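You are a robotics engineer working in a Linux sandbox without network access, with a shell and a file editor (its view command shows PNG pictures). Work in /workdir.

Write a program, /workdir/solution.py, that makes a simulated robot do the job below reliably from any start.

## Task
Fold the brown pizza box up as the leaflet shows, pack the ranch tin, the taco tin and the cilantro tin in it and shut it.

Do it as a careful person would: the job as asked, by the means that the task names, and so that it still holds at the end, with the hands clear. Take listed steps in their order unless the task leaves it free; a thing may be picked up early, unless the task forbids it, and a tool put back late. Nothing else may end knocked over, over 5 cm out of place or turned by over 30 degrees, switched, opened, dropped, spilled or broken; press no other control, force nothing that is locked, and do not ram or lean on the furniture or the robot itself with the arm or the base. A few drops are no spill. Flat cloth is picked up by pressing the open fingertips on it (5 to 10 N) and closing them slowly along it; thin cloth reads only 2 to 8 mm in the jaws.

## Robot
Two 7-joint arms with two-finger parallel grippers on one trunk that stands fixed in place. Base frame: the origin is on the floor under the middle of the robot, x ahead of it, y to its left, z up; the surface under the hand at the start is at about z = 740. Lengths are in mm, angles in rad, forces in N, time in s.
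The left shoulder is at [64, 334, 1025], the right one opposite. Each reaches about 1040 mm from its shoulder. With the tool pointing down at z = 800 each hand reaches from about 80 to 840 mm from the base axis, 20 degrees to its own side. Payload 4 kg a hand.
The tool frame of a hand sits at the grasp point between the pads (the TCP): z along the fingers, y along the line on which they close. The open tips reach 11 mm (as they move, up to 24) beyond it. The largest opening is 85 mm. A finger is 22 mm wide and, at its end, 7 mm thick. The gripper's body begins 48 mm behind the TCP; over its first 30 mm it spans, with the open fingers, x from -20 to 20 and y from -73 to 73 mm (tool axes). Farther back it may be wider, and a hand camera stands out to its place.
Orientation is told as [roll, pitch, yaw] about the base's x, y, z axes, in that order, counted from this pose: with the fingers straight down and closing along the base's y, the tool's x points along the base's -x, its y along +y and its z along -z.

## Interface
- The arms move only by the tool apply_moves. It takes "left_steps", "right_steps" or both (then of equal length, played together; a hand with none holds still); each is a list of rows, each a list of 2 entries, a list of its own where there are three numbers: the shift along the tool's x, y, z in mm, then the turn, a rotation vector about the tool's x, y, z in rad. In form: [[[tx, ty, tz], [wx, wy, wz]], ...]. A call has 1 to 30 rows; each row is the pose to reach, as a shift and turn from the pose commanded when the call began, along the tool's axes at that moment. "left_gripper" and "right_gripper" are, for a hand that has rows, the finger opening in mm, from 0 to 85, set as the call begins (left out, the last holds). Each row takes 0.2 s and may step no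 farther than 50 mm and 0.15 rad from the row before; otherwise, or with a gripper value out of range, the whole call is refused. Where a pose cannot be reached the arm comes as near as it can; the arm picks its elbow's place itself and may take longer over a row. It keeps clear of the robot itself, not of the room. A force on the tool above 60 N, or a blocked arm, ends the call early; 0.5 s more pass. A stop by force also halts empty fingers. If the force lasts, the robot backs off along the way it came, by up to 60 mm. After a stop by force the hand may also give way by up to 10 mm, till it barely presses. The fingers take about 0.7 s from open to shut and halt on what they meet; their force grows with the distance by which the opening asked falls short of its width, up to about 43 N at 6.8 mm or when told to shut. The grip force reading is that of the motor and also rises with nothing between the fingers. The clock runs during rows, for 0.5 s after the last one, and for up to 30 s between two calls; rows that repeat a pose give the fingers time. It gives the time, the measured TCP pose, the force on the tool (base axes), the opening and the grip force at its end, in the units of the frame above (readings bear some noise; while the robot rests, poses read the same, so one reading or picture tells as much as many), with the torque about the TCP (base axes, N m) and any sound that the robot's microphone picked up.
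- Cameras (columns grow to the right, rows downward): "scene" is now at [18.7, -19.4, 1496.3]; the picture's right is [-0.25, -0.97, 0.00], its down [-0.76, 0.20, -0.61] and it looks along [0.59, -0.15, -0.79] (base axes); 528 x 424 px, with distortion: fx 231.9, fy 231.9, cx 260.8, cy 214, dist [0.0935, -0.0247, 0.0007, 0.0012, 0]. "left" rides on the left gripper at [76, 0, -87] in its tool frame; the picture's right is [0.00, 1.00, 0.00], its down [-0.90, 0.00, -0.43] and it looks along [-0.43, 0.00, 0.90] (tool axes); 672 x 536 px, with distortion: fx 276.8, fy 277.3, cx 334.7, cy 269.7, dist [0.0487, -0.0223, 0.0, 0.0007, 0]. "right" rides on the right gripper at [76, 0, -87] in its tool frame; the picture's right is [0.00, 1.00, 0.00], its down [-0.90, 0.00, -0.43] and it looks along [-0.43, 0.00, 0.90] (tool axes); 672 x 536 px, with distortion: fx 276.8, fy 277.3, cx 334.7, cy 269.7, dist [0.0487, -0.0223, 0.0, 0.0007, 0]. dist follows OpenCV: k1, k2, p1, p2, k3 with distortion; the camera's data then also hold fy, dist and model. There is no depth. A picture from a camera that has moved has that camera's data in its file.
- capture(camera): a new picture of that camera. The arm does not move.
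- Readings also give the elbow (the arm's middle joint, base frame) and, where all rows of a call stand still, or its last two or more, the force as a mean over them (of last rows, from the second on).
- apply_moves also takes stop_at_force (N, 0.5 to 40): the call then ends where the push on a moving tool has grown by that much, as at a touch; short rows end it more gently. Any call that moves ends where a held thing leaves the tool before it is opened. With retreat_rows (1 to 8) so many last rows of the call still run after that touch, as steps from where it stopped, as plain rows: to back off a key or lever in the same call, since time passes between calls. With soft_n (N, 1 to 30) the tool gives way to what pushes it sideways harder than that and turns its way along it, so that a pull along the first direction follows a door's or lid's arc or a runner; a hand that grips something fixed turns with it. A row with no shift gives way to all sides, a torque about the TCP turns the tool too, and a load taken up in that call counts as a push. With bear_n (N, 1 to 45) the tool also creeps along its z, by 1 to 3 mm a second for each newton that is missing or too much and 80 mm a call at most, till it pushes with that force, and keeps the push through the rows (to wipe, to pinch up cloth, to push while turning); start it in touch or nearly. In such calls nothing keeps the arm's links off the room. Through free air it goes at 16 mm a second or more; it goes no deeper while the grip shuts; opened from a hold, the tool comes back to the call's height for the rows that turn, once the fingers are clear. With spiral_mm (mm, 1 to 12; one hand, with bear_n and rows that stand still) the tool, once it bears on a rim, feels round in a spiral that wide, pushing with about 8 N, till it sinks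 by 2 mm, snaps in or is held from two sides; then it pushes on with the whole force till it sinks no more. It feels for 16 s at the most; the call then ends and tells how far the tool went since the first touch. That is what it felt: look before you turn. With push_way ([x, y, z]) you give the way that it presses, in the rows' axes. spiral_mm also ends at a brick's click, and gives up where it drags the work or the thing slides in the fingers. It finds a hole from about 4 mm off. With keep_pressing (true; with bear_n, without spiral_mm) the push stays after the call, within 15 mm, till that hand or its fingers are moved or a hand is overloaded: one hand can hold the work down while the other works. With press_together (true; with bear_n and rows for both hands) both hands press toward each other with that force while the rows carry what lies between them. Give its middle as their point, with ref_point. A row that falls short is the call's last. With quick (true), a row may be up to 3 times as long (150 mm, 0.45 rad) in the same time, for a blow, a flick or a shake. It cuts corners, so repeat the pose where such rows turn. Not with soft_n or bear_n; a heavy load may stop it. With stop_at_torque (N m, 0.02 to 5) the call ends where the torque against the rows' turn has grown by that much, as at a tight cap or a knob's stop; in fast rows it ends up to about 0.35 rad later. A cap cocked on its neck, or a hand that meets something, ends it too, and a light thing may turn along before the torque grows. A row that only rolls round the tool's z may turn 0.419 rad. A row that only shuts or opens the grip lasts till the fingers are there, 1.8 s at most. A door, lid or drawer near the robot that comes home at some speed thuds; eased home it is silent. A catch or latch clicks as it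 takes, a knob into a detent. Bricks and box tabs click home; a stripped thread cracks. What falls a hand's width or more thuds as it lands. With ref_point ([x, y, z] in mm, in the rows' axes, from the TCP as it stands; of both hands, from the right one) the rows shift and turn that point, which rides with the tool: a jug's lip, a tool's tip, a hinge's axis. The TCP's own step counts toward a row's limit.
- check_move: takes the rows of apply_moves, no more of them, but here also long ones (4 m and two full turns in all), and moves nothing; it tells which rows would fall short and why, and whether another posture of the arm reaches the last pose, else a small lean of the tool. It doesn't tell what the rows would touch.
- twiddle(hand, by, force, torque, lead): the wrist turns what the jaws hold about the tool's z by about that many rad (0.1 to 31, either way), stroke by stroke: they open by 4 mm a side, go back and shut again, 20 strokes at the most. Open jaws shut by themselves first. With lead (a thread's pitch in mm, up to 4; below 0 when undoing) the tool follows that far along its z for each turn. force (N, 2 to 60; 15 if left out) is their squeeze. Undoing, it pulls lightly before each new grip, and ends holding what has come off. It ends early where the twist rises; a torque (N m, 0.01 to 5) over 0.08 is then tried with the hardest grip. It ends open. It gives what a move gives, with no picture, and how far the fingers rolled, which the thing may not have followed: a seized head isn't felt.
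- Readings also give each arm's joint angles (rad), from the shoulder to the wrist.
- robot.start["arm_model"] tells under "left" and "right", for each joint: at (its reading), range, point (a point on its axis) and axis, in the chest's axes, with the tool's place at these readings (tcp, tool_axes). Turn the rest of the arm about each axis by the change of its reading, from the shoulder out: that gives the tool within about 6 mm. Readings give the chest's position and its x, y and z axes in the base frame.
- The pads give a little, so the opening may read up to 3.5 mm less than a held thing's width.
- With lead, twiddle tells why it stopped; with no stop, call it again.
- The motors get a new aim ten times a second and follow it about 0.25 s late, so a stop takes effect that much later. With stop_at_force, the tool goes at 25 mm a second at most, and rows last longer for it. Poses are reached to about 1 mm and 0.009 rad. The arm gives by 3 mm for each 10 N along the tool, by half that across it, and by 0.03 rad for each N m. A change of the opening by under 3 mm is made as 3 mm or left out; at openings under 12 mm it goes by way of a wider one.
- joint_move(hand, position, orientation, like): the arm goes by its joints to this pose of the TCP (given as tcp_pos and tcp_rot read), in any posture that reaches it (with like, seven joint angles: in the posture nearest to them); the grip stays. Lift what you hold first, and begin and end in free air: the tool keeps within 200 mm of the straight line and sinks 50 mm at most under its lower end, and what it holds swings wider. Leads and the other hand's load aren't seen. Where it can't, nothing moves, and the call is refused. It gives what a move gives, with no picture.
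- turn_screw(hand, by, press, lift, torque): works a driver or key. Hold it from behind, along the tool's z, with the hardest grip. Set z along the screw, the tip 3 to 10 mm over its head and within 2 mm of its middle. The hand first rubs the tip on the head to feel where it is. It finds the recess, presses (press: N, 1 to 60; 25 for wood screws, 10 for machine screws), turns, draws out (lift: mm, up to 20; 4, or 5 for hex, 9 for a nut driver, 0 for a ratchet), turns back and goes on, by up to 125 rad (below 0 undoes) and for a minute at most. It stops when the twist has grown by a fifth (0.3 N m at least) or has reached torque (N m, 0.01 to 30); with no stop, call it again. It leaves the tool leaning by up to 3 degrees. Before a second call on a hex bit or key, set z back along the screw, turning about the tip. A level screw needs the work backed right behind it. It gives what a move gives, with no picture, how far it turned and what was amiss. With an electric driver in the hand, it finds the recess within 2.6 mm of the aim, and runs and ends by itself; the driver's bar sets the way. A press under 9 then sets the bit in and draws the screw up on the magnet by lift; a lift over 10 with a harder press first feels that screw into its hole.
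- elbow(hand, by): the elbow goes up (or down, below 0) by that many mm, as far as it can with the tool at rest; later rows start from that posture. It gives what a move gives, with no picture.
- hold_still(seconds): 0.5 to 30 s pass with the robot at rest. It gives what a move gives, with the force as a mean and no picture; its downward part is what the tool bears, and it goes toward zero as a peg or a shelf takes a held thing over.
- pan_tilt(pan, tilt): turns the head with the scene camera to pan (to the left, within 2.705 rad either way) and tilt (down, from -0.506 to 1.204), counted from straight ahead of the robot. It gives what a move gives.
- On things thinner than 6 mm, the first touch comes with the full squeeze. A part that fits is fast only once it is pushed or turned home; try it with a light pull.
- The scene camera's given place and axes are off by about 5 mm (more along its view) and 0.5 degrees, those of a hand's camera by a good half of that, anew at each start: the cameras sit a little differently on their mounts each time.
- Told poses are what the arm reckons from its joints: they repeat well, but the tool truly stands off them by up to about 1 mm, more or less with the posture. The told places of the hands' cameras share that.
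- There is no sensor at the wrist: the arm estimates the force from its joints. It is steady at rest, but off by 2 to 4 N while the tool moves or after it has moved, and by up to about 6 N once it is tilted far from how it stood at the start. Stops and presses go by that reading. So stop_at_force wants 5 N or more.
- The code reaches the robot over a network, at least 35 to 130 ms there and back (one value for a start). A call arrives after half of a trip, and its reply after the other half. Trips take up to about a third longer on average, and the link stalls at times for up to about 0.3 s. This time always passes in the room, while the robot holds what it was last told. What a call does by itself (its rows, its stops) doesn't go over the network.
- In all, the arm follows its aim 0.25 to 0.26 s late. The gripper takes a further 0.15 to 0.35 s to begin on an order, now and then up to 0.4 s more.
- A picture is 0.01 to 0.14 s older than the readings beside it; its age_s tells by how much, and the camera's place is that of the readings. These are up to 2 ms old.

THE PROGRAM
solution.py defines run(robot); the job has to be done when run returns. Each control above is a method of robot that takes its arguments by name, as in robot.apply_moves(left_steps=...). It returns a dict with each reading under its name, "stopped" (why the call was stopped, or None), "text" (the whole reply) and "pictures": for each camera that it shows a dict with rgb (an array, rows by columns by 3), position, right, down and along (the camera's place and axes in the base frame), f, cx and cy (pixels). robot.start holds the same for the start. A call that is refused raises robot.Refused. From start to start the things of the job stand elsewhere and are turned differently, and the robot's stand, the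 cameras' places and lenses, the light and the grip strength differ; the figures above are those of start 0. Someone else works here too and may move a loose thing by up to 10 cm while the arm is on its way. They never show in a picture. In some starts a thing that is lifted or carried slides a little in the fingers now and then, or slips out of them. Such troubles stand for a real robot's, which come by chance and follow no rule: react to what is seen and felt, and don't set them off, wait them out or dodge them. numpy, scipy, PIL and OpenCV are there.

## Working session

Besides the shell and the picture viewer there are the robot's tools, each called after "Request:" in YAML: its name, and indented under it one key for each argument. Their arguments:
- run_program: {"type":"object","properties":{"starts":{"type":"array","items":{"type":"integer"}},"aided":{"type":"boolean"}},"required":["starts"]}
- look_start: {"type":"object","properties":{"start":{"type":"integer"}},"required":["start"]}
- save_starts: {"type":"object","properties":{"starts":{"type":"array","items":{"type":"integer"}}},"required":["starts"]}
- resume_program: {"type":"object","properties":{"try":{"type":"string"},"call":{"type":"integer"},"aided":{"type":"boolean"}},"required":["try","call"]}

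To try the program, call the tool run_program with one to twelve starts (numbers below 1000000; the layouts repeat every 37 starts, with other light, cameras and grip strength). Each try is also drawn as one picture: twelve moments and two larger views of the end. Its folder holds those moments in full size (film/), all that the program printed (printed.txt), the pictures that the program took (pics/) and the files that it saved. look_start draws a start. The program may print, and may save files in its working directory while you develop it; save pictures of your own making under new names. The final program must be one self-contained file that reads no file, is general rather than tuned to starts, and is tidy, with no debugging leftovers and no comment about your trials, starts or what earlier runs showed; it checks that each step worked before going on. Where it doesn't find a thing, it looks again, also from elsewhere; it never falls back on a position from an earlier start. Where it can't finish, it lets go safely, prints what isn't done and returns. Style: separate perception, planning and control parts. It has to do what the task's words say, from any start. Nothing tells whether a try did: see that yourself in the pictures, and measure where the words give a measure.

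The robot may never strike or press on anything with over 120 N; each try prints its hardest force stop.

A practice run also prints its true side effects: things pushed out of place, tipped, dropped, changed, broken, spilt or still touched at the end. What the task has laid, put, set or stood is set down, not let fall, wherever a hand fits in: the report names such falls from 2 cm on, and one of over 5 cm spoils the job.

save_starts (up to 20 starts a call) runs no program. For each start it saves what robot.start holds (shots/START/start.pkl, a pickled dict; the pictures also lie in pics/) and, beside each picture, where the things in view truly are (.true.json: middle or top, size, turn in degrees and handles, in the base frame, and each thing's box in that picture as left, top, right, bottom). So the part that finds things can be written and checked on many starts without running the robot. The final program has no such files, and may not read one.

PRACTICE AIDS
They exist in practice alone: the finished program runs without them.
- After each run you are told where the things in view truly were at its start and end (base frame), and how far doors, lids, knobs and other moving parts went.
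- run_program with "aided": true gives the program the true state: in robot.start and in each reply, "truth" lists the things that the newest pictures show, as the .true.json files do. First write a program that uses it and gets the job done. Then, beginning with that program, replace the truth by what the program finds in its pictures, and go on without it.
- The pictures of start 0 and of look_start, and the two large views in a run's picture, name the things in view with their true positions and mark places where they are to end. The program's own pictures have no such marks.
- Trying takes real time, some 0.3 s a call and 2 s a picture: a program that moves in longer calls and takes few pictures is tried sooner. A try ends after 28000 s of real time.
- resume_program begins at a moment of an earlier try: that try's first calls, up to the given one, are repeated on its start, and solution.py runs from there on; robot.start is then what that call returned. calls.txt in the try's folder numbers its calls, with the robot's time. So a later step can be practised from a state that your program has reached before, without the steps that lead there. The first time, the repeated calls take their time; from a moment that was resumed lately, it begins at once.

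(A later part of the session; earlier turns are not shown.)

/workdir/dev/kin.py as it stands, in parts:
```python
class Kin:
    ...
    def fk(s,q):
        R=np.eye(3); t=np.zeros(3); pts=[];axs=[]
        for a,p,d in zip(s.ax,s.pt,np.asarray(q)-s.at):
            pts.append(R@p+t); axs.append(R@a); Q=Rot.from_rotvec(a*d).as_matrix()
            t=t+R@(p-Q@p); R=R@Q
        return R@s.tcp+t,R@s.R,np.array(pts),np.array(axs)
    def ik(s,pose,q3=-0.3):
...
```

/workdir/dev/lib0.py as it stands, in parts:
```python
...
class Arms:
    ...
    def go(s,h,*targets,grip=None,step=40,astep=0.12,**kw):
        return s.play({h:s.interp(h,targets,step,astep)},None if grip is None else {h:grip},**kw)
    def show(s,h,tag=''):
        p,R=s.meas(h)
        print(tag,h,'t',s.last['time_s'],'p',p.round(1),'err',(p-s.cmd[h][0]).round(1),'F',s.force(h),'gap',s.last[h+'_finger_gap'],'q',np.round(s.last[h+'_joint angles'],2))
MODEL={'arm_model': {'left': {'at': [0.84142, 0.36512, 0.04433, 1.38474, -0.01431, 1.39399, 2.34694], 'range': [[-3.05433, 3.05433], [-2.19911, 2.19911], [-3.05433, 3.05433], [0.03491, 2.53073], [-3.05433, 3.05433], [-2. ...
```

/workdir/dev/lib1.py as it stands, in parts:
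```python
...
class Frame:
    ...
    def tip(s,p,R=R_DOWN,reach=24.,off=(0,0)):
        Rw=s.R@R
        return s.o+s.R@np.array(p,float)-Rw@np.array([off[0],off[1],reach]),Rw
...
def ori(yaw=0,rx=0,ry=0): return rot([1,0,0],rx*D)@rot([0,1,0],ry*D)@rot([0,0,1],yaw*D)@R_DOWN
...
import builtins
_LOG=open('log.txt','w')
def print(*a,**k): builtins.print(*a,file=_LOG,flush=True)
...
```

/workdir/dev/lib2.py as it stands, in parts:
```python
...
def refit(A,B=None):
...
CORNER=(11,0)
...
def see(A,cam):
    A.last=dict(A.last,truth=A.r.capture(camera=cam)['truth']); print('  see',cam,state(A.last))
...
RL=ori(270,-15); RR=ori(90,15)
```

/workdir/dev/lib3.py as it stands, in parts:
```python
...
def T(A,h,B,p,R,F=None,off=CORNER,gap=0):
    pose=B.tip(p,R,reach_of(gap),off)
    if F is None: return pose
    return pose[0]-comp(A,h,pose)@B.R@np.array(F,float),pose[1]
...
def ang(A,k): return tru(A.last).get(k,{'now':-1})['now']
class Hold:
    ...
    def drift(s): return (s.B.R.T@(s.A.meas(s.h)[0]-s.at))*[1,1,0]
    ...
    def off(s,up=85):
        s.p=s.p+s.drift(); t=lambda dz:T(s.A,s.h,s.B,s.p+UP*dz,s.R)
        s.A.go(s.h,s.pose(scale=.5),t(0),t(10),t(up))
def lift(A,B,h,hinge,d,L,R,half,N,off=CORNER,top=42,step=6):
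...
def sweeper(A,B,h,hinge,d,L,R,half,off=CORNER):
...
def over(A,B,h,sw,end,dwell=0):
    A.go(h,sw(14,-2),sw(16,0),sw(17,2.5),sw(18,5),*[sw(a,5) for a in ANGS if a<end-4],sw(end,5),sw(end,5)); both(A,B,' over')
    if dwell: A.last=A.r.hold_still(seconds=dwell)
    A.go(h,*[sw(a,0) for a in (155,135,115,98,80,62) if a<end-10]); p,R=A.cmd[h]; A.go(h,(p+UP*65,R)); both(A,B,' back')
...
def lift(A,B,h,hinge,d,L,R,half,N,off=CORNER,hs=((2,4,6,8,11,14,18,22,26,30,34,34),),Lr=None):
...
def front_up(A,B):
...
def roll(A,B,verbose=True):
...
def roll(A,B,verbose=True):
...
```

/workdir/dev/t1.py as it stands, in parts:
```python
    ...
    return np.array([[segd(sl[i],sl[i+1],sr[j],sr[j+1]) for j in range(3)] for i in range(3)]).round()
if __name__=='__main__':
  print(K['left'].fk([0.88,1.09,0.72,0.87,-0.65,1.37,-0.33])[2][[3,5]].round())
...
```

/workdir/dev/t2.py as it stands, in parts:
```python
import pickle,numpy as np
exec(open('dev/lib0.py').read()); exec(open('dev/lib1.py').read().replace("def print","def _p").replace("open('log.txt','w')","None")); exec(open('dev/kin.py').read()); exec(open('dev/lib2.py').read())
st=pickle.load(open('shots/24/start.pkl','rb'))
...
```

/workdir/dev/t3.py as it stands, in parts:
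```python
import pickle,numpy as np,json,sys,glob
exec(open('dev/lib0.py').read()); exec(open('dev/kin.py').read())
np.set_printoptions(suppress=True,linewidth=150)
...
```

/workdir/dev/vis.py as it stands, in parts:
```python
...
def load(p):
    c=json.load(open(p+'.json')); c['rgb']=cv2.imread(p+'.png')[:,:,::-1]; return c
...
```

Request:
resume_program:
  try: "runs/030_start24"
  call: 62
  aided: true

```text
start 24: the program ran to its end; ended at 185 s after 25 calls; force stops 0; side effects: none; picture: runs/033_start24/film.png
truly, at the start (base frame, mm): brown pizza box middle [517.0, 32.0, 741.0], turned -2.0 degrees; ranch tin middle [513.0, -328.0, 758.0], turned -118.0 degrees; brown pizza box inside top [517.0, 33.0, 743.0], turned -2.0 degrees; taco tin middle [602.0, -349.0, 758.0], turned -111.0 degrees; cilantro tin middle [678.0, -400.0, 758.0], turned -104.0 degrees; brown pizza box left side middle [401.0, 36.0, 741.0], turned to 0.0 degrees (shut 90.0, open 0.0); brown pizza box left front ear middle [397.0, -76.0, 741.0], turned to -0.0 degrees (shut 90.0, open 0.0); brown pizza box left back ear middle [405.0, 147.0, 741.0], turned to 0.0 degrees (shut 90.0, open 0.0); brown pizza box front wall middle [513.0, -80.0, 741.0], turned to -0.0 degrees (shut 90.0, open 0.0); brown pizza box wall top middle [512.0, -107.0, 741.0], turned to -0.0 degrees (shut 90.0, open 0.0); brown pizza box inner wall middle [511.0, -135.0, 741.0], turned to 0.0 degrees (shut 90.0, open 0.0); brown pizza box back wall middle [521.0, 143.0, 741.0], turned to -0.0 degrees (shut 90.0, open 0.0); seasoning board middle [599.0, -357.0, 744.0], turned -113.0 degrees; brown pizza box right side middle [633.0, 27.0, 741.0], turned to 0.0 degrees (shut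 90.0, open 0.0); brown pizza box left lid wing middle [419.0, 256.0, 741.0], turned to 0.0 degrees (shut 90.0, open 0.0); brown pizza box right front ear middle [629.0, -85.0, 741.0], turned to -0.0 degrees (shut 90.0, open 0.0)
truly, at the end (base frame, mm): brown pizza box middle [517.0, 34.0, 741.0], turned -3.0 degrees; ranch tin middle [513.0, -328.0, 758.0], turned -118.0 degrees; brown pizza box inside top [517.0, 36.0, 743.0], turned -3.0 degrees; taco tin middle [602.0, -349.0, 758.0], turned -111.0 degrees; cilantro tin middle [678.0, -400.0, 758.0], turned -104.0 degrees; brown pizza box right back ear middle [585.0, 111.0, 765.0], turned to 96.4 degrees (shut 90.0, open 0.0); brown pizza box right side middle [608.0, 29.0, 766.0], turned to 91.3 degrees (shut 90.0, open 0.0); brown pizza box left back ear middle [458.0, 118.0, 766.0], turned to 96.6 degrees (shut 90.0, open 0.0); brown pizza box inner wall middle [508.0, -132.0, 747.0], turned to 6.9 degrees (shut 90.0, open 0.0); brown pizza box left side middle [426.0, 39.0, 766.0], turned to 90.0 degrees (shut 90.0, open 0.0); brown pizza box wall top middle [509.0, -105.0, 742.0], turned to 3.2 degrees (shut 90.0, open 0.0); brown pizza box right front ear middle [574.0, -49.0, 765.0], turned to 97.3 degrees (shut 90.0, open 0.0); brown pizza box front wall middle [511.0, -77.0, 742.0], turned to 0.3 degrees (shut 90.0, open 0.0); brown pizza box left front ear middle [450.0, -42.0, 766.0], turned to 96.2 degrees (shut 90.0, open 0.0); brown pizza box back wall middle [523.0, 145.0, 742.0], turned to 0.0 degrees (shut 90.0, open 0.0); brown pizza box lid middle [530.0, 251.0, 742.0], turned to -0.0 degrees (shut 90.0, open 0.0)
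truly, parts that move: brown pizza box left side turns from 90 (shut) to 0 (open) degrees: 0 at the start, 0 to 90.1 on the way, 90 at the end; brown pizza box left front ear turns from 90 (shut) to 0 (open) degrees: -0 at the start, -0 to 96.3 on the way, 96.2 at the end; brown pizza box left back ear turns from 90 (shut) to 0 (open) degrees: 0 at the start, 0 to 96.7 on the way, 96.6 at the end; brown pizza box front wall turns from 90 (shut) to 0 (open) degrees: -0 at the start, -0.1 to 0.4 on the way, 0.3 at the end; brown pizza box wall top turns from 90 (shut) to 0 (open) degrees: -0 at the start, -0 to 16.9 on the way, 3.2 at the end; brown pizza box inner wall turns from 90 (shut) to 0 (open) degrees: 0 at the start, 0 to 22.8 on the way, 6.9 at the end; brown pizza box back wall turns from 90 (shut) to 0 (open) degrees: -0 at the start, -0 to 0.2 on the way, 0 at the end; brown pizza box right side turns from 90 (shut) to 0 (open) degrees: 0 at the start, 0 to 91.4 on the way, 91.3 at the end
```

```bash
cd /workdir && ./L2 | tail -n +8
```

```text
 let go [ 1.3 -206.4 9.1] F [1. 2. 0.] g0/21 Ls=90 Rs=91 Lfe=96 Rfe=97 top=3 in=7 
STOP stopped in row 5 (right hand): the arm was blocked (upper arm on something outside); the commanded pose is now the measured one
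44 [ 0.2 -200.6 1.3] F [-0. 2. -1.] g0/21 Ls=90 Rs=91 Lfe=96 Rfe=97 top=3 in=7 (([-1., 0., 1.]), 0) 
88 [ 0.6 -88.9 88.2] F [ 2. 1. -1.] g0/21 Ls=90 Rs=91 Lfe=96 Rfe=97 top=3 in=7 
back [ 0. -112.7 87.3] F [ 1. 2. -0.] g0/22 Ls=90 Rs=91 Lfe=96 Rfe=97 top=3 in=7 (([1., 3., 1.]), 0) 
open [ 0.1 -112.9 89.6] F [ 1. 2. -0.] g44/0 Ls=90 Rs=91 Lfe=96 Rfe=97 top=3 in=7 (([1., 3., 1.]), 0) 
over [ 0.6 -71.7 27.6] F [ 2. 2. -2.] g44/0 Ls=90 Rs=91 Lfe=96 Rfe=97 top=3 in=7 (([1., 3., 1.]), 0) 
g34 [ 0.2 -74.2 19.7] F [ 2. 1. -0.] g34/0 Ls=90 Rs=91 Lfe=96 Rfe=97 top=3 in=7 (([1., 3., 1.]), 0) 
g27 [ 0.3 -77.1 3.5] F [ 1. 2. -1.] g27/0 Ls=90 Rs=91 Lfe=96 Rfe=97 top=3 in=7 (([1., 3., 1.]), 0) 
g0 [ 0.1 -80.2 5. ] F [ 1. 2. -1.] g0/21 Ls=90 Rs=91 Lfe=96 Rfe=97 top=3 in=7 (([1., 3., 1.]), 0) 
again [ 0.2 -80.2 5. ] F [ 1. 2. -1.] g0/20 Ls=90 Rs=91 Lfe=96 Rfe=97 top=3 in=7 (([1., 3., 1.]), 0) 
again [ 0.2 -80.2 5. ] F [ 1. 2. -1.] g0/20 Ls=90 Rs=91 Lfe=96 Rfe=97 top=3 in=7 (([1., 3., 1.]), 0) 
centre [ 0.3 -84. 8.1] F [ 0. 1. -2.] g0/20 Ls=90 Rs=91 Lfe=96 Rfe=97 top=3 in=7 (([1., 3., 1.]), 0) 
open [ 0.3 -84. 8.6] F [ 0. 1. -2.] g30/0 Ls=90 Rs=91 Lfe=96 Rfe=97 top=3 in=7 (([1., 3., 1.]), 0) 
up [ 0.3 -84.7 89.5] F [ 1. 2. -2.] g30/0 Ls=90 Rs=91 Lfe=96 Rfe=97 top=3 in=7 (([1., 3., 1.]), 0) 
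 see right box 517,34,741 y-3 t0 Ls=90 Rs=91 Lfe=96 Rfe=97 top=3 in=7
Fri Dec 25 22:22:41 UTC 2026
87 185.1 s capture
```

```bash
cd /workdir && ls runs/033_start24/film; tail -28 runs/033_start24/calls.txt | head -14; tail -5 runs/033_start24/raw.txt; python3 - <<'EOF'
import cv2,glob
fs=sorted(glob.glob('/workdir/runs/033_start24/film/*.png'))
import numpy as np
ims=[cv2.imread(f) for f in fs[-4:-2]]
cv2.imwrite('/workdir/v/a.png',np.hstack(ims))
print(fs[-4:-2],ims[0].shape)
EOF
```

```text
00_143s.png
01_143s.png
02_151s.png
03_151s.png
04_160s.png
05_160s.png
06_169s.png
07_169s.png
08_179s.png
09_179s.png
10_185s.png
11_185s.png
60 141.4 s apply_moves
61 143.1 s apply_moves
62 147.3 s apply_moves
63 147.3 s capture
64 149.5 s apply_moves
65 150.3 s apply_moves
66 151.0 s apply_moves
67 153.2 s apply_moves
68 155.1 s apply_moves
69 158.1 s apply_moves
70 159.6 s apply_moves
71 161.0 s apply_moves
72 162.8 s apply_moves
73 163.5 s apply_moves
["hold", "left", [0.216, 0.833, -0.3, 1.684, -0.045, 0.524, -1.887], [8.313076813278485, -6.12827121016398, 22.589337922506843], [3.1, -3.9, 37.2], [0.17, 0.01, 0.16]]
["hold", "right", [-0.014, 0.635, -0.562, 1.639, 0.389, 0.977, -0.724], [-0.39999999999997726, 0.20000000000001705, 0.1999999999999318], [2.0, 1.3, -2.1], [-0.11, 0.22, 0.02]]
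['/workdir/runs/033_start24/film/08_179s.png', '/workdir/runs/033_start24/film/09_179s.png'] (400, 640, 3)
```

View /workdir/v/a.png

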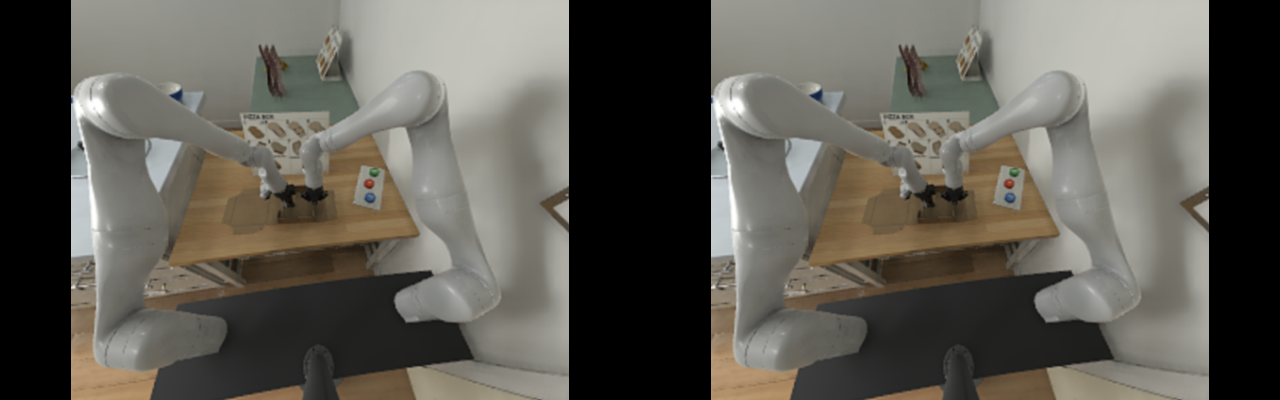

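```bash
cd /workdir && cat > dev/t4.py <<'EOF'
exec(open('dev/lib0.py').read()); 
import builtins
src=open('dev/lib1.py').read().replace("_LOG=open('log.txt','w')","import sys;_LOG=sys.stdout"); exec(src); exec(open('dev/kin.py').read()); exec(open('dev/lib2.py').read())
import json,glob,pickle
K={h:Kin(MODEL,h) for h in ('left','right')}
if __name__=='__main__':
  for f in ['runs/030_start24/raw.txt']:
    for l in open(f):
        tag,h,q,*_=json.loads(l)
        p,R,pt,ax=K[h].fk(q)
        if h=='right': print(tag,h,np.round(q,2),'tcp',p.round(),'elbow',pt[3].round(),'wrist',pt[5].round())
  B=Frame(516,31,-3*D)
  for q3 in (-0.6,-0.3,0,0.3):
    for lean in (0,20):
        q,e=K['right'].ik(B.tip([0,-200,3],ori(180,lean)),q3); p,R,pt,ax=K['right'].fk(q); print(q3,lean,q.round(2),pt[3].round(),pt[5].round())
EOF
python3 dev/t4.py | awk 'NR%2==0 || NR>14'; python3 - <<'EOF'
import pickle
s=pickle.load(open('/workdir/shots/24/start.pkl','rb')); print([k for k in s]); print(s['right_elbow'],s['right_joint angles'])
EOF
```

```text
hold right [ 0.36  0.86 -0.24  1.6  -0.08  0.56 -2.05] tcp [515.   1. 768.] elbow [ 358. -223. 1302.] wrist [ 509.  -80. 1067.]
 off right [ 0.36  0.86 -0.24  1.6  -0.08  0.55 -2.05] tcp [516.   1. 768.] elbow [ 358. -223. 1302.] wrist [ 510.  -80. 1067.]
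 off right [ 0.36  0.86 -0.24  1.6  -0.08  0.56 -2.05] tcp [516.   1. 768.] elbow [ 358. -223. 1302.] wrist [ 510.  -80. 1067.]
ear -1 -1 right [ 0.39  0.71 -0.25  1.88 -0.13  0.42 -2.06] tcp [434. -16. 784.] elbow [ 316. -231. 1344.] wrist [ 430.  -97. 1083.]
nudge right [ 0.48  0.53 -0.27  1.88 -0.1   0.56 -2.22] tcp [390.  11. 861.] elbow [ 251. -237. 1388.] wrist [ 386.  -70. 1159.]
 off right [ 0.14  0.76 -0.26  1.47 -0.09  0.83 -1.87] tcp [577. -96. 848.] elbow [ 347. -296. 1331.] wrist [ 572. -176. 1147.]
-0.6 0 [-0.03  0.86 -0.6   1.74  0.67  0.76 -0.97] [ 376. -346. 1302.] [ 506. -169. 1076.]
-0.6 20 [-0.29  0.86 -0.6   1.86  0.23  0.46 -0.37] [ 363. -426. 1301.] [ 500. -283. 1056.]
-0.3 0 [ 0.15  0.79 -0.3   1.75  0.35  0.66 -0.7 ] [ 354. -291. 1323.] [ 506. -169. 1077.]
-0.3 20 [-0.1   0.79 -0.3   1.87 -0.3   0.47  0.1 ] [ 355. -364. 1323.] [ 500. -283. 1056.]
0 0 [ 0.34  0.76  0.    1.76  0.    0.63 -0.4 ] [ 334. -237. 1331.] [ 506. -169. 1076.]
0 20 [ 0.1   0.76  0.    1.88 -0.69  0.56  0.44] [ 348. -305. 1331.] [ 500. -283. 1056.]
0.3 0 [ 0.54  0.77  0.3   1.76 -0.34  0.66 -0.1 ] [ 315. -184. 1326.] [ 506. -169. 1077.]
0.3 20 [ 0.31  0.77  0.3   1.88 -0.95  0.7   0.66] [ 342. -246. 1326.] [ 499. -283. 1056.]
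['stopped', 'text', 'time_s', 'left_tcp_pos', 'left_tcp_rot', 'left_ft_force', 'left_wrist_torque', 'left_finger_gap', 'left_grasp_force', 'left_joint angles', 'left_elbow', 'right_tcp_pos', 'right_tcp_rot', 'right_ft_force', 'right_wrist_torque', 'right_finger_gap', 'right_grasp_force', 'right_joint angles', 'right_elbow', 'chest position', 'chest axes', 'head pan, tilt', 'pictures', 'arm_model']
[90.0, -122.0, 1390.0] [-1.759, -0.508, -1.147, 1.97, -0.466, 1.414, -2.398]
```

```bash
cd /workdir
./mk <<'EOF'
def run(robot):
    A=Arms(robot)
    A.last=robot.elbow(hand='right',by=60); A.show('right'); print(A.last['right_elbow'],A.last['text'][:200])
    see(A,'right'); B=refit(A)
    H=Hold(A,B,'left',(0,25))
    H.lean((0,9))
    front_up(A,B); A.show('right')
    H.lean((0,0))
    roll(A,B)
    A.go('right',T(A,'right',B,[0,-150,130],ori(180,0),off=(0,0)))
    H.off()
    see(A,'right')
EOF
```

```text
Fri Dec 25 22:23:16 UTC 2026
```

Request:
resume_program:
  try: "runs/030_start24"
  call: 62
  aided: true

```text
start 24: the program ran to its end; ended at 190 s after 26 calls; force stops 0; side effects: none; picture: runs/034_start24/film.png
truly, at the start (base frame, mm): brown pizza box middle [517.0, 32.0, 741.0], turned -2.0 degrees; ranch tin middle [513.0, -328.0, 758.0], turned -118.0 degrees; brown pizza box inside top [517.0, 33.0, 743.0], turned -2.0 degrees; taco tin middle [602.0, -349.0, 758.0], turned -111.0 degrees; cilantro tin middle [678.0, -400.0, 758.0], turned -104.0 degrees; brown pizza box left side middle [401.0, 36.0, 741.0], turned to 0.0 degrees (shut 90.0, open 0.0); brown pizza box left front ear middle [397.0, -76.0, 741.0], turned to -0.0 degrees (shut 90.0, open 0.0); brown pizza box left back ear middle [405.0, 147.0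, 741.0], turned to 0.0 degrees (shut 90.0, open 0.0); brown pizza box front wall middle [513.0, -80.0, 741.0], turned to -0.0 degrees (shut 90.0, open 0.0); brown pizza box wall top middle [512.0, -107.0, 741.0], turned to -0.0 degrees (shut 90.0, open 0.0); brown pizza box inner wall middle [511.0, -135.0, 741.0], turned to 0.0 degrees (shut 90.0, open 0.0); brown pizza box back wall middle [521.0, 143.0, 741.0], turned to -0.0 degrees (shut 90.0, open 0.0); seasoning board middle [599.0, -357.0, 744.0], turned -113.0 degrees; brown pizza box right side middle [633.0, 27.0, 741.0], turned to 0.0 degrees (shut 90.0, open 0.0); brown pizza box left lid wing middle [419.0, 256.0, 741.0], turned to 0.0 degrees (shut 90.0, open 0.0); brown pizza box right front ear middle [629.0, -85.0, 741.0], turned to -0.0 degrees (shut 90.0, open 0.0)
truly, at the end (base frame, mm): brown pizza box middle [516.0, 31.0, 741.0], turned -3.0 degrees; ranch tin middle [513.0, -328.0, 758.0], turned -118.0 degrees; brown pizza box inside top [516.0, 33.0, 743.0], turned -3.0 degrees; taco tin middle [602.0, -349.0, 758.0], turned -111.0 degrees; cilantro tin middle [678.0, -400.0, 758.0], turned -104.0 degrees; brown pizza box wall top middle [511.0, -52.0, 791.0], turned to 76.9 degrees (shut 90.0, open 0.0); brown pizza box right back ear middle [584.0, 108.0, 765.0], turned to 96.4 degrees (shut 90.0, open 0.0); brown pizza box left back ear middle [456.0, 115.0, 766.0], turned to 96.7 degrees (shut 90.0, open 0.0); brown pizza box right side middle [606.0, 26.0, 766.0], turned to 91.4 degrees (shut 90.0, open 0.0); brown pizza box left side middle [424.0, 37.0, 766.0], turned to 90.4 degrees (shut 90.0, open 0.0); brown pizza box inner wall middle [511.0, -48.0, 768.0], turned to 102.0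 degrees (shut 90.0, open 0.0); brown pizza box front wall middle [510.0, -55.0, 766.0], turned to 89.6 degrees (shut 90.0, open 0.0); brown pizza box back wall middle [522.0, 142.0, 742.0], turned to 0.2 degrees (shut 90.0, open 0.0); brown pizza box right front ear middle [572.0, -55.0, 765.0], turned to 89.6 degrees (shut 90.0, open 0.0); brown pizza box left front ear middle [449.0, -48.0, 766.0], turned to 89.6 degrees (shut 90.0, open 0.0); brown pizza box lid middle [528.0, 248.0, 742.0], turned to -0.2 degrees (shut 90.0, open 0.0)
truly, parts that move: brown pizza box left side turns from 90 (shut) to 0 (open) degrees: 0 at the start, 0 to 90.7 on the way, 90.4 at the end; brown pizza box left front ear turns from 90 (shut) to 0 (open) degrees: -0 at the start, -0 to 96.3 on the way, 89.6 at the end; brown pizza box left back ear turns from 90 (shut) to 0 (open) degrees: 0 at the start, 0 to 96.7 on the way, 96.7 at the end; brown pizza box front wall turns from 90 (shut) to 0 (open) degrees: -0 at the start, -0.1 to 90.7 on the way, 89.6 at the end; brown pizza box wall top turns from 90 (shut) to 0 (open) degrees: -0 at the start, -0 to 98 on the way, 76.9 at the end; brown pizza box inner wall turns from 90 (shut) to 0 (open) degrees: 0 at the start, 0 to 109.3 on the way, 102 at the end; brown pizza box back wall turns from 90 (shut) to 0 (open) degrees: -0 at the start, -0 to 0.3 on the way, 0.2 at the end; brown pizza box right side turns from 90 (shut) to 0 (open) degrees: 0 at the start, 0 to 91.5 on the way, 91.4 at the end
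```

```bash
cd /workdir && ./L2
```

```text
/workdir/runs/034_start24
 right t 148.9 p [ 508.1 -168.6 883.7] err [-0.3 0.2 0. ] F [ 1.8 1.1 -1.5] gap 0.0 q [ 0.23 0.57 -0.17 1.65 0.11 0.93 -0.48]
[281.0, -283.8, 1380.0] time_s: 148.9
left_tcp_pos: [516.3, 62.1, 853.8]
left_tcp_rot: [0.005, -0.265, -1.613]
left_ft_force: [0.2, 1.8, 1.5]
left_wrist_torque: [-0.37, -0.11, 0.15]
left_finger_gap: 0.0
left_grasp_force: 20.
 see right box 516,31,741 y-3 t0 Ls=90 Rs=91 Lfe=96 Rfe=97 
hold | l [-0.8 24.7 1.9] F[ 1. -1. 38.] g0 | r [ 14.1 -199.4 119.8] F[ 2. 1. -2.] g0 | box 516,31,741 y-3 t0 Ls=90 Rs=91 Lfe=96 Rfe=97 t 151.8 
 down [ -1.7 -195.1 -0.3] F [ 2. -4. 0.] g0/21 Ls=90 Rs=91 Lfe=96 Rfe=97 
 loaded [ -1.8 -193.5 -0.3] F [ 1. -16. 0.] g0/21 Ls=90 Rs=91 Lfe=96 Rfe=97 
 lifted [ -1.7 -182.1 31.3] F [ 1. -11. 5.] g0/21 Ls=90 Rs=91 Lfe=96 Rfe=97 top=15 in=25 
 err [ 2.1 0.6 -0.7]
 let go [ 2. -206. 9.3] F [ 0. 2. -0.] g0/21 Ls=90 Rs=91 Lfe=96 Rfe=97 top=1 in=8 
44 [ 0.4 -159.3 58.8] F [ 2. -2. 1.] g0/20 Ls=90 Rs=91 Lfe=96 Rfe=97 fw=19 top=24 in=27 
88 [ 0.4 -87. 90.6] F [-1. -2. 1.] g0/21 Ls=90 Rs=91 Lfe=96 Rfe=97 fw=73 top=22 in=22 
 right t 165.5 p [510.9 -64.2 853.3] err [0.4 0.3 1.5] F [-0.8 -1.7 1.4] gap 0.0 q [ 0.07 0.68 -0.43 1.7 -0.08 0.65 -0.39]
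back [ 0.1 -111.5 89.9] F [ 1. -1. 4.] g0/21 Ls=90 Rs=91 Lfe=96 Rfe=97 fw=60 top=21 in=23 
open [ -0.1 -112.3 93.2] F [ 1. -2. -0.] g44/0 Ls=90 Rs=91 Lfe=96 Rfe=97 fw=75 top=19 in=20 
over [ 1.8 -70.1 34. ] F [ 1. -3. 7.] g45/2 Ls=91 Rs=92 Lfe=95 Rfe=96 fw=91 top=92 in=25 
g34 [ 2.4 -71.6 24.2] F [ 1. -1. 5.] g35/1 Ls=91 Rs=92 Lfe=92 Rfe=92 fw=90 top=98 in=36 
g27 [ 1.3 -74.2 8.9] F [ 1. -1. 5.] g28/3 Ls=91 Rs=92 Lfe=91 Rfe=92 fw=90 top=98 in=57 
g0 [ 1. -76.8 8.4] F [1. 3. 3.] g23/20 Ls=91 Rs=92 Lfe=90 Rfe=90 fw=89 top=89 in=73 
again [ 1. -79.5 8.5] F [-1. -0. 5.] g18/19 Ls=91 Rs=91 Lfe=90 Rfe=90 fw=89 top=77 in=92 
again [ 0.9 -83.1 8.2] F [ 0. -5. 4.] g9/16 Ls=90 Rs=91 Lfe=90 Rfe=90 fw=90 top=71 in=109 
centre [ 0.8 -83.1 8.2] F [ 3. -0. -2.] g9/17 Ls=90 Rs=91 Lfe=90 Rfe=90 fw=90 top=71 in=109 
open [ 0.6 -82.4 10.4] F [-0. -1. -1.] g30/0 Ls=90 Rs=91 Lfe=90 Rfe=90 fw=90 top=76 in=103 
up [ -0. -82.9 91.1] F [ 2. 1. -1.] g30/0 Ls=90 Rs=91 Lfe=90 Rfe=90 fw=90 top=77 in=102 
 see right box 516,31,741 y-3 t0 Ls=90 Rs=91 Lfe=90 Rfe=90 fw=90 top=77 in=102
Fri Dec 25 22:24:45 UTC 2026
88 189.6 s capture
```

```bash
cd /workdir && ls runs/034_start24/pics; cat runs/034_start24/printed.txt | head
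cp $(ls runs/034_start24/pics/*right.png | tail -1) v/a.png
```

```text
085_right.json
085_right.png
113_right.json
113_right.png
```

View /workdir/v/a.png

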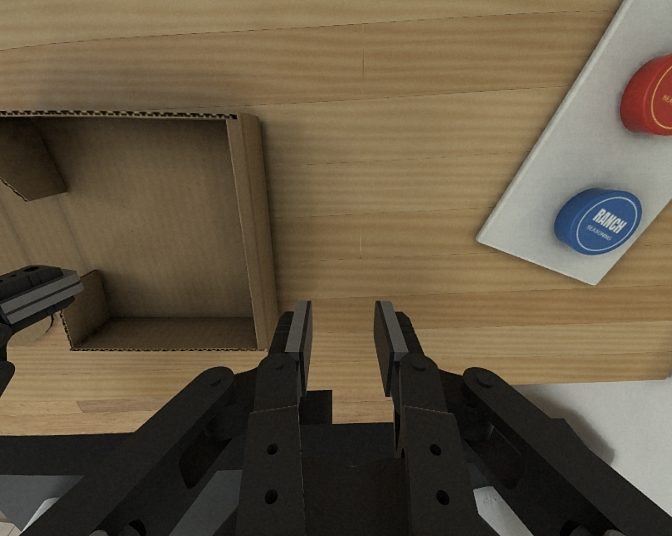

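```bash
cd /workdir && ls runs/003_start0/pics runs/004_start18/pics | grep png | head -30; ls -la v
```

```text
000_left.png
000_right.png
000_scene.png
002_left.png
004_left.png
007_left.png
009_left.png
012_left.png
014_left.png
017_scene.png
018_left.png
000_left.png
000_right.png
000_scene.png
008_right.png
015_right.png
019_right.png
023_right.png
total 13564
drwxr-xr-x 2 agent agent    4096 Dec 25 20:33 .
drwxr-xr-x 9 agent agent    4096 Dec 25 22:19 ..
-rw-r--r-- 1 agent agent  501640 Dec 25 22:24 a.png
-rw-r--r-- 1 agent agent 1249374 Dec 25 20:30 b.png
-rw-r--r-- 1 agent agent 2675599 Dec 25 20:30 m0.png
-rw-r--r-- 1 agent agent 2755428 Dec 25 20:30 m1.png
-rw-r--r-- 1 agent agent 2700645 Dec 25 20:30 m2.png
-rw-r--r-- 1 agent agent 2775434 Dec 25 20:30 m3.png
-rw-r--r-- 1 agent agent  534347 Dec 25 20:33 o012.png
-rw-r--r-- 1 agent agent  670332 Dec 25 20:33 o014.png
```

```bash
cd /workdir && python3 - <<'EOF'
import cv2,numpy as np
ims=[cv2.imread(f'runs/003_start0/pics/{n}_left.png') for n in ('002','004','007','018')]
cv2.imwrite('v/a.png',np.vstack([np.hstack(ims[:2]),np.hstack(ims[2:])]))
EOF
```

```text
(no output)
```

View /workdir/v/a.png

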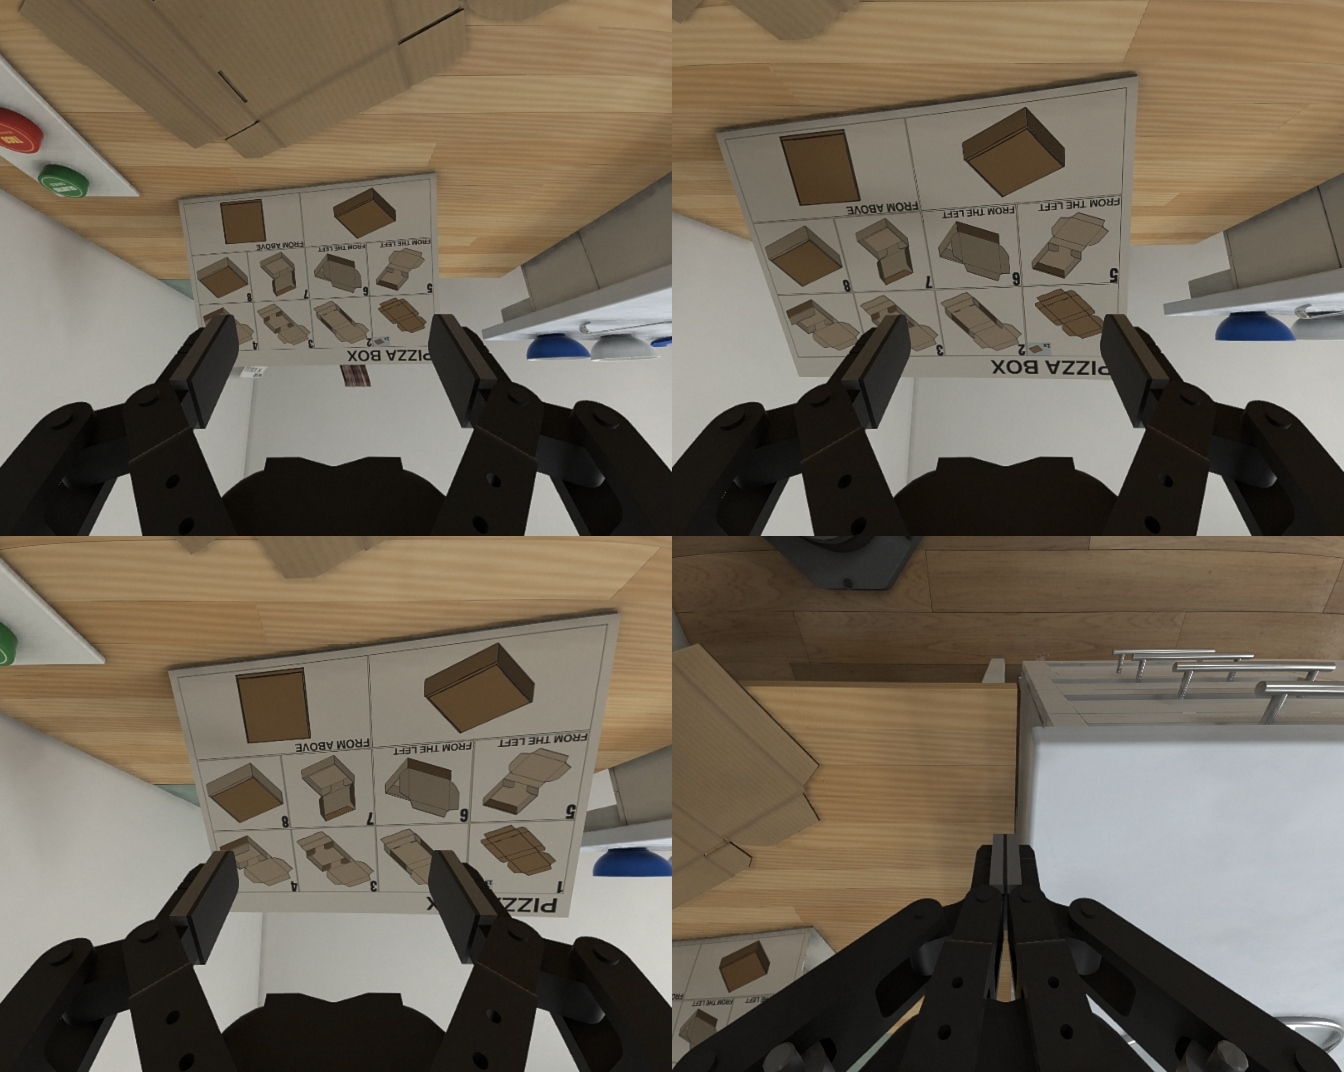

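```bash
cd /workdir && for r in 024; do sed -n '/^def run/,$p' runs/${r}_start24/solution.py; cut -c1-150 runs/${r}_start24/log.txt | grep -v -E "down|err|let go"; done
```

```text
def run(robot):
    A=Arms(robot)
    B=true_frame(robot.start)
    posture(A,'left',B.tip([0,60,130],RL,11))
    posture(A,'right',B.tip([100,-100,130],RR))
    A.play({h:[A.cmd[h]]*3 for h in A.cmd},{'left':0,'right':0})
    H=Hold(A,B,'left',(0,35))
    see(A,'right')
    fold(A,B,H,'right','right side',(91.4,-20),(-1,0),49.6,RR,5,20,132,5)
    A.go('right',B.tip([100,-90,100],RR),B.tip([-150,-90,100],RR))
    see(A,'right')
    B=refit(A)
    fold(A,B,H,'right','left side',(-91.4,-20),(1,0),49.6,RR,5,20,132,5)
    A.go('right',B.tip([-130,-100,100],RR))
    H.off()
    A.go('left',B.tip([0,130,100],RL))
    see(A,'left'); B=refit(A)
    H=Hold(A,B,'right',(0,-35),N=18)
    ear(A,B,'left',1,1)
    ear(A,B,'left',-1,1)
    H.off()
    A.go('right',B.tip([0,-150,120],RR))
    H=Hold(A,B,'left',(0,35),N=25)
    see(A,'right')
    ear(A,B,'right',-1,-1); nudge(A,B,-1)
    A.go('right',B.tip([-110,-120,100],RR))
    ear(A,B,'right',1,-1); nudge(A,B,1)
    H.off()
    A.go('right',B.tip([100,-150,120],RR),B.tip([0,-200,120],ori(180,0)))
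    see(A,'right')
hold | l [-0.8 34.1  2.2] F[ 4. -4. 35.] g0 | r [  99.4 -110.7  127.4] F[ 1.  2. -0.] g0 | box 517,32,741 y-2 t0  t 23.6 
  see right box 517,32,741 y-2 t0 
 lifted | l [-3.6 35.6  2.1] F[-5. -0. 36.] g0 | r [127.1 -22.7  31.5] F[15. -2.  4.] g0 | 513,33,741 y-3 Rs=42 t 30.0 
STOP stopped in row 8 (left hand): the force on the tool passed its limit at 60 N (the readings are from after the stop); the commanded pose is now th
 lifted | l [-5.  36.6  2.8] F[1. 2. 3.] g0 | r [135.8 -10.2   1.9] F[-1.  3.  2.] g0 | 509,35,741 y-4 Rbe=1 t 35.4 
```

```bash
cd /workdir && for r in 023; do sed -n '/^def run/,$p' runs/${r}_start24/solution.py; cut -c1-150 runs/${r}_start24/log.txt | grep -v -E "down|err|let go"; done
```

```text
def run(robot):
    A=Arms(robot)
    see(A,'right')
    B=refit(A); print(B.o,B.yaw/D)
    A.go('left',B.tip([0,290,130],RL))
    A.go('right',B.tip([0,-150,140],RR),B.tip([0,180,140],RR))
    A.go('right',T(A,'right',B,[0,180,20],RR),T(A,'right',B,[0,180,2],RR))
    for N in (20,26,30,34,38,42):
        A.go('right',T(A,'right',B,[0,180,2],RR,[0,0,N]),step=8); print(N,end=' '); A.show('right')
        if A.last['stopped']: break
    A.go('right',T(A,'right',B,[0,180,20],RR),step=15)
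    H=Hold(A,B,'right',(0,180),N=30,side=(-7,0)); A.show('right')
    A.go('left',B.tip([100,260,130],RL),grip=50)
    see(A,'left')
    for N in (9,13,18):
        print('pad',N)
        lift(A,B,'left',(87,245),(-1,0),41,ori(270,-15,6),0,N,off=(11,25),gap=50)
        if ang(A,'right lid wing')>10: break
    A.go('left',B.tip([140,245,60],RL)); A.go('left',B.tip([140,245,60],RL),B.tip([140,245,60],RL),B.tip([140,245,60],RL),grip=0)
    sw=sweeper(A,B,'left',(87,245),(-1,0),41,RL,5)
    if ang(A,'right lid wing')<10: lift(A,B,'left',(87,245),(-1,0),41,RL,5,22)
    assert ang(A,'right lid wing')>10
    if 1:
        A.go('left',B.tip([140,245,3],RL,24,CORNER),step=20)
        over(A,B,'left',sw,135)
        for dw in (0,3,10,25): over(A,B,'left',sw,135,dw,False)
        over(A,B,'left',sw,170,0,False)
    A.go('left',B.tip([130,260,110],RL),B.tip([-130,260,110],RL)); H.off(20); see(A,'left'); B=refit(A); H=Hold(A,B,'right',(0,180),30,(7,0),20)
    for N in (14,18,22):
        print('back',N)
        lift(A,B,'left',(-87,245),(1,0),41,RL,5,N)
        if ang(A,'left lid wing')>10: break
    sw=sweeper(A,B,'left',(-87,245),(1,0),41,RL,5)
    over(A,B,'left',sw,170,5)
    A.go('left',B.tip([-130,260,110],RL),B.tip([0,340,110],RL)); see(A,'left')
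    H.off(20); B=refit(A); H=Hold(A,B,'right',(0,195),30,(0,-7),20); R=ori(270,2)
    for N in (18,22,26):
        print('side',N)
        lift(A,B,'left',(0,298.5),(0,-1),40.2,R,11,N,off=(0,0))
        if ang(A,'lid flap')>10: break
    sw=sweeper(A,B,'left',(0,298.5),(0,-1),40.2,ori(270,0),11,(0,0))
    over(A,B,'left',sw,170,5)
    A.go('left',B.tip([0,340,110],RL))
    H.off()
    A.go('right',B.tip([0,150,140],RR),B.tip([0,-150,140],RR)); see(A,'left')


  see right box 514,32,741 y-3 t0 Ls=55 Lfe=85 Rfe=84 Lbe=85 Rbe=85
[514.23685056  32.2941357  740.        ] -2.9675022063984002
20
26
30
STOP stopped in row 1 (right hand): the arm was blocked; the commanded pose is now the measured one
34
hold | l [ -0.1 300.1 126.9] F[-0.  1.  1.] g0 | r [  1.2 182.3   1.5] F[-3.  4. 30.] g0 | box 515,33,741 y-3 t0 Ls=55 Rs=56 Lfe=85 Rfe=84 Lbe=85 Rbe=
  see left box 515,33,741 y-3 t0 Ls=55 Rs=56 Lfe=85 Rfe=84 Lbe=85 Rbe=85
pad 9
 lifted | l [ 79.4 244.7  30.5] F[0. 1. 1.] g50 | 515,33,742 t 120.1 
pad 13
 lifted | l [ 79.7 245.   30.1] F[1. 1. 1.] g50 | Rw=8 t 126.7 
pad 18
 lifted | l [ 80.3 245.5  32.9] F[9. 1. 5.] g52 | Rw=61 t 133.4 
 over | l [ 66.1 244.4  16.3] F[6. 2. 3.] g0 | r [ -0.4 181.5   1.5] F[-4.  3. 30.] g0 | 516,32,742 y-2 Lbe=84 Rw=146 t 143.4 
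 back | l [112.3 243.8  12.5] F[ 0. -0.  1.] g0 | Rw=75 t 145.1 
 over | l [ 64.7 244.9  17.3] F[ 6. -1.  4.] g0 | Rw=147 t 147.2 
 back | l [112.7 243.5  11.8] F[1. 0. 2.] g0 | Rw=78 t 148.8 
 over | l [ 64.8 244.8  17.2] F[ 4. -0.  2.] g0 | Rw=147 t 150.9 
 dwell 3 | t 154.5 
 back | l [112.8 243.4  12.4] F[1. 0. 2.] g0 | Rw=86 t 156.2 
 over | l [ 65.1 244.4  17.2] F[ 6. -0.  4.] g0 | Rw=147 t 158.4 
 dwell 10 | t 168.9 
 back | l [112.2 244.3  12.3] F[2. 2. 1.] g0 | Rw=88 t 170.5 
 over | l [ 63.7 244.9  17.1] F[ 4. -1.  4.] g0 | Rw=149 t 172.6 
 dwell 25 | t 198.2 
 back | l [112.5 243.5  12.6] F[1. 1. 1.] g0 | Rw=89 t 199.7 
 over | l [ 55.9 245.1   6.3] F[ 6. -1.  8.] g0 | Rw=172 t 202.5 
 back | l [112.8 244.2  12.6] F[1. 0. 1.] g0 | Rw=95 t 204.4 
  see left box 516,26,742 y-2 t0 Ls=55 Rs=56 Lfe=85 Rfe=84 Lbe=84 Rbe=85 Rw=95
hold | l [-130.4  280.5  105.8] F[1. 0. 1.] g0 | r [  1.2 181.4   1.4] F[ 5.  3. 30.] g0 | 516,27,742 Lfe=84 t 212.6 
back 14
 lifted | l [-108.   248.8   33.9] F[1. 1. 0.] g0 | Lw=22 t 217.7 
 over | l [-62.8 245.    8.5] F[-3.  1.  6.] g0 | Lw=167 t 223.8 
 dwell 5 | t 229.4 
 back | l [-118.7  245.6   19.6] F[ 0.  1. -0.] g0 | Lw=98 t 231.4 
  see left box 516,27,742 y-2 t0 Ls=55 Rs=56 Lfe=84 Rfe=84 Lbe=84 Rbe=85 Lw=98 Rw=95
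hold | l [  7.3 354.1 107.7] F[ 1. -0.  1.] g0 | r [  1.3 195.8   1.5] F[ 1. -2. 31.] g0 | 510,22,741 t 239.1 
side 18
 lifted | l [ -0.4 341.2  36.1] F[-1. 10. 10.] g0 | 510,22,742 flap=59 t 244.4 
 over | l [  0.5 285.5   6.6] F[1. 6. 8.] g0 | r [  1.1 195.    1.5] F[-0. -5. 30.] g0 | 510,21,742 flap=172 t 250.3 
 dwell 5 | t 255.8 
 back | l [  0.6 340.2  14.4] F[ 0. -1.  0.] g0 | flap=101 t 257.8 
  see left box 507,19,742 y-1 t0 Ls=55 Rs=56 Lfe=84 Rfe=84 Lw=98 Rw=95 flap=101
```

```bash
cd /workdir && cat >> dev/lib3.py <<'EOF'
HS=((2,4,6,8,11,14,17,20,23,26,26),)
def tab(A,B,H,key,hinge,d,L,R,half,end,dwell,off=CORNER,N=16):
    H.lean(np.array(d)*7)
    for i in range(2):
        lift(A,B,'left',np.array(hinge)+H.drift()[:2],d,L,R,half,N+3*i,off,hs=HS)
        if ang(A,key)>8: break
    else: raise Exception(key)
    over(A,B,'left',sweeper(A,B,'left',np.array(hinge)+H.drift()[:2],d,L,R,half,off),end,dwell)
EOF
./mk <<'EOF'
def run(robot):
    A=Arms(robot)
    see(A,'right'); B=refit(A)
    A.go('left',B.tip([0,290,130],RL))
    A.go('right',B.tip([0,-150,140],RR),grip=0)
    A.last=robot.elbow(hand='right',by=60)
    A.go('right',B.tip([0,180,140],RR)); A.show('right')
    H=Hold(A,B,'right',(0,180),N=30,high=100)
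    see(A,'left')
    tab(A,B,H,'right lid wing',(87,245),(-1,0),41,RL,5,162,4)
    A.go('left',B.tip([110,260,110],RL),B.tip([-130,260,110],RL))
    tab(A,B,H,'left lid wing',(-87,245),(1,0),41,RL,5,162,4)
    A.go('left',B.tip([-110,260,110],RL),B.tip([0,340,110],RL)); see(A,'left')
    tab(A,B,H,'lid flap',(0,298.5),(0,-1),40.2,ori(270,2),11,168,4,(0,0))
    A.go('left',B.tip([0,340,110],RL))
    H.off(110)
    A.go('right',B.tip([0,150,140],RR),B.tip([0,-100,140],RR)); see(A,'left')
EOF
```

```text
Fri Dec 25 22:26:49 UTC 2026
```

Request:
resume_program:
  try: "runs/034_start24"
  call: 87
  aided: true

```text
start 24: the program ran to its end; ended at 276 s after 42 calls; force stops 0; side effects: none; picture: runs/035_start24/film.png
truly, at the start (base frame, mm): brown pizza box middle [517.0, 32.0, 741.0], turned -2.0 degrees; ranch tin middle [513.0, -328.0, 758.0], turned -118.0 degrees; brown pizza box inside top [517.0, 33.0, 743.0], turned -2.0 degrees; taco tin middle [602.0, -349.0, 758.0], turned -111.0 degrees; cilantro tin middle [678.0, -400.0, 758.0], turned -104.0 degrees; brown pizza box left side middle [401.0, 36.0, 741.0], turned to 0.0 degrees (shut 90.0, open 0.0); brown pizza box left front ear middle [397.0, -76.0, 741.0], turned to -0.0 degrees (shut 90.0, open 0.0); brown pizza box left back ear middle [405.0, 147.0, 741.0], turned to 0.0 degrees (shut 90.0, open 0.0); brown pizza box front wall middle [513.0, -80.0, 741.0], turned to -0.0 degrees (shut 90.0, open 0.0); brown pizza box wall top middle [512.0, -107.0, 741.0], turned to -0.0 degrees (shut 90.0, open 0.0); brown pizza box inner wall middle [511.0, -135.0, 741.0], turned to 0.0 degrees (shut 90.0, open 0.0); brown pizza box back wall middle [521.0, 143.0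, 741.0], turned to -0.0 degrees (shut 90.0, open 0.0); seasoning board middle [599.0, -357.0, 744.0], turned -113.0 degrees; brown pizza box right side middle [633.0, 27.0, 741.0], turned to 0.0 degrees (shut 90.0, open 0.0); brown pizza box left lid wing middle [419.0, 256.0, 741.0], turned to 0.0 degrees (shut 90.0, open 0.0); brown pizza box right front ear middle [629.0, -85.0, 741.0], turned to -0.0 degrees (shut 90.0, open 0.0)
truly, at the end (base frame, mm): brown pizza box middle [512.0, 29.0, 742.0], turned -5.0 degrees; ranch tin middle [513.0, -328.0, 758.0], turned -118.0 degrees; brown pizza box inside top [512.0, 31.0, 743.0], turned -5.0 degrees; taco tin middle [602.0, -349.0, 758.0], turned -111.0 degrees; cilantro tin middle [678.0, -400.0, 758.0], turned -104.0 degrees; brown pizza box wall top middle [505.0, -54.0, 791.0], turned to 78.6 degrees (shut 90.0, open 0.0); brown pizza box lid flap middle [537.0, 324.0, 761.0], turned to 98.0 degrees (shut 90.0, open 0.0); brown pizza box inner wall middle [505.0, -50.0, 768.0], turned to 100.4 degrees (shut 90.0, open 0.0); brown pizza box front wall middle [505.0, -57.0, 766.0], turned to 89.5 degrees (shut 90.0, open 0.0); brown pizza box lid middle [531.0, 246.0, 741.0], turned to 0.0 degrees (shut 90.0, open 0.0); brown pizza box left lid wing middle [445.0, 256.0, 760.0], turned to 92.7 degrees (shut 90.0, open 0.0); brown pizza box right side middle [603.0, 21.0, 766.0], turned to 91.3 degrees (shut 90.0, open 0.0); brown pizza box right lid wing middle [617.0, 241.0, 761.0], turned to 91.0 degrees (shut 90.0, open 0.0); brown pizza box left side middle [421.0, 37.0, 766.0], turned to 90.3 degrees (shut 90.0, open 0.0); brown pizza box right back ear middle [582.0, 103.0, 765.0], turned to 96.3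 degrees (shut 90.0, open 0.0); brown pizza box left back ear middle [455.0, 114.0, 766.0], turned to 96.6 degrees (shut 90.0, open 0.0)
truly, parts that move: brown pizza box left side turns from 90 (shut) to 0 (open) degrees: 0 at the start, 0 to 90.7 on the way, 90.3 at the end; brown pizza box left front ear turns from 90 (shut) to 0 (open) degrees: -0 at the start, -0 to 96.3 on the way, 89.6 at the end; brown pizza box left back ear turns from 90 (shut) to 0 (open) degrees: 0 at the start, 0 to 96.7 on the way, 96.6 at the end; brown pizza box front wall turns from 90 (shut) to 0 (open) degrees: -0 at the start, -0.1 to 90.7 on the way, 89.5 at the end; brown pizza box wall top turns from 90 (shut) to 0 (open) degrees: -0 at the start, -0 to 98 on the way, 78.6 at the end; brown pizza box inner wall turns from 90 (shut) to 0 (open) degrees: 0 at the start, 0 to 109.3 on the way, 100.4 at the end; brown pizza box back wall turns from 90 (shut) to 0 (open) degrees: -0 at the start, -0.2 to 0.3 on the way, -0 at the end; brown pizza box right side turns from 90 (shut) to 0 (open) degrees: 0 at the start, 0 to 91.5 on the way, 91.3 at the end
```

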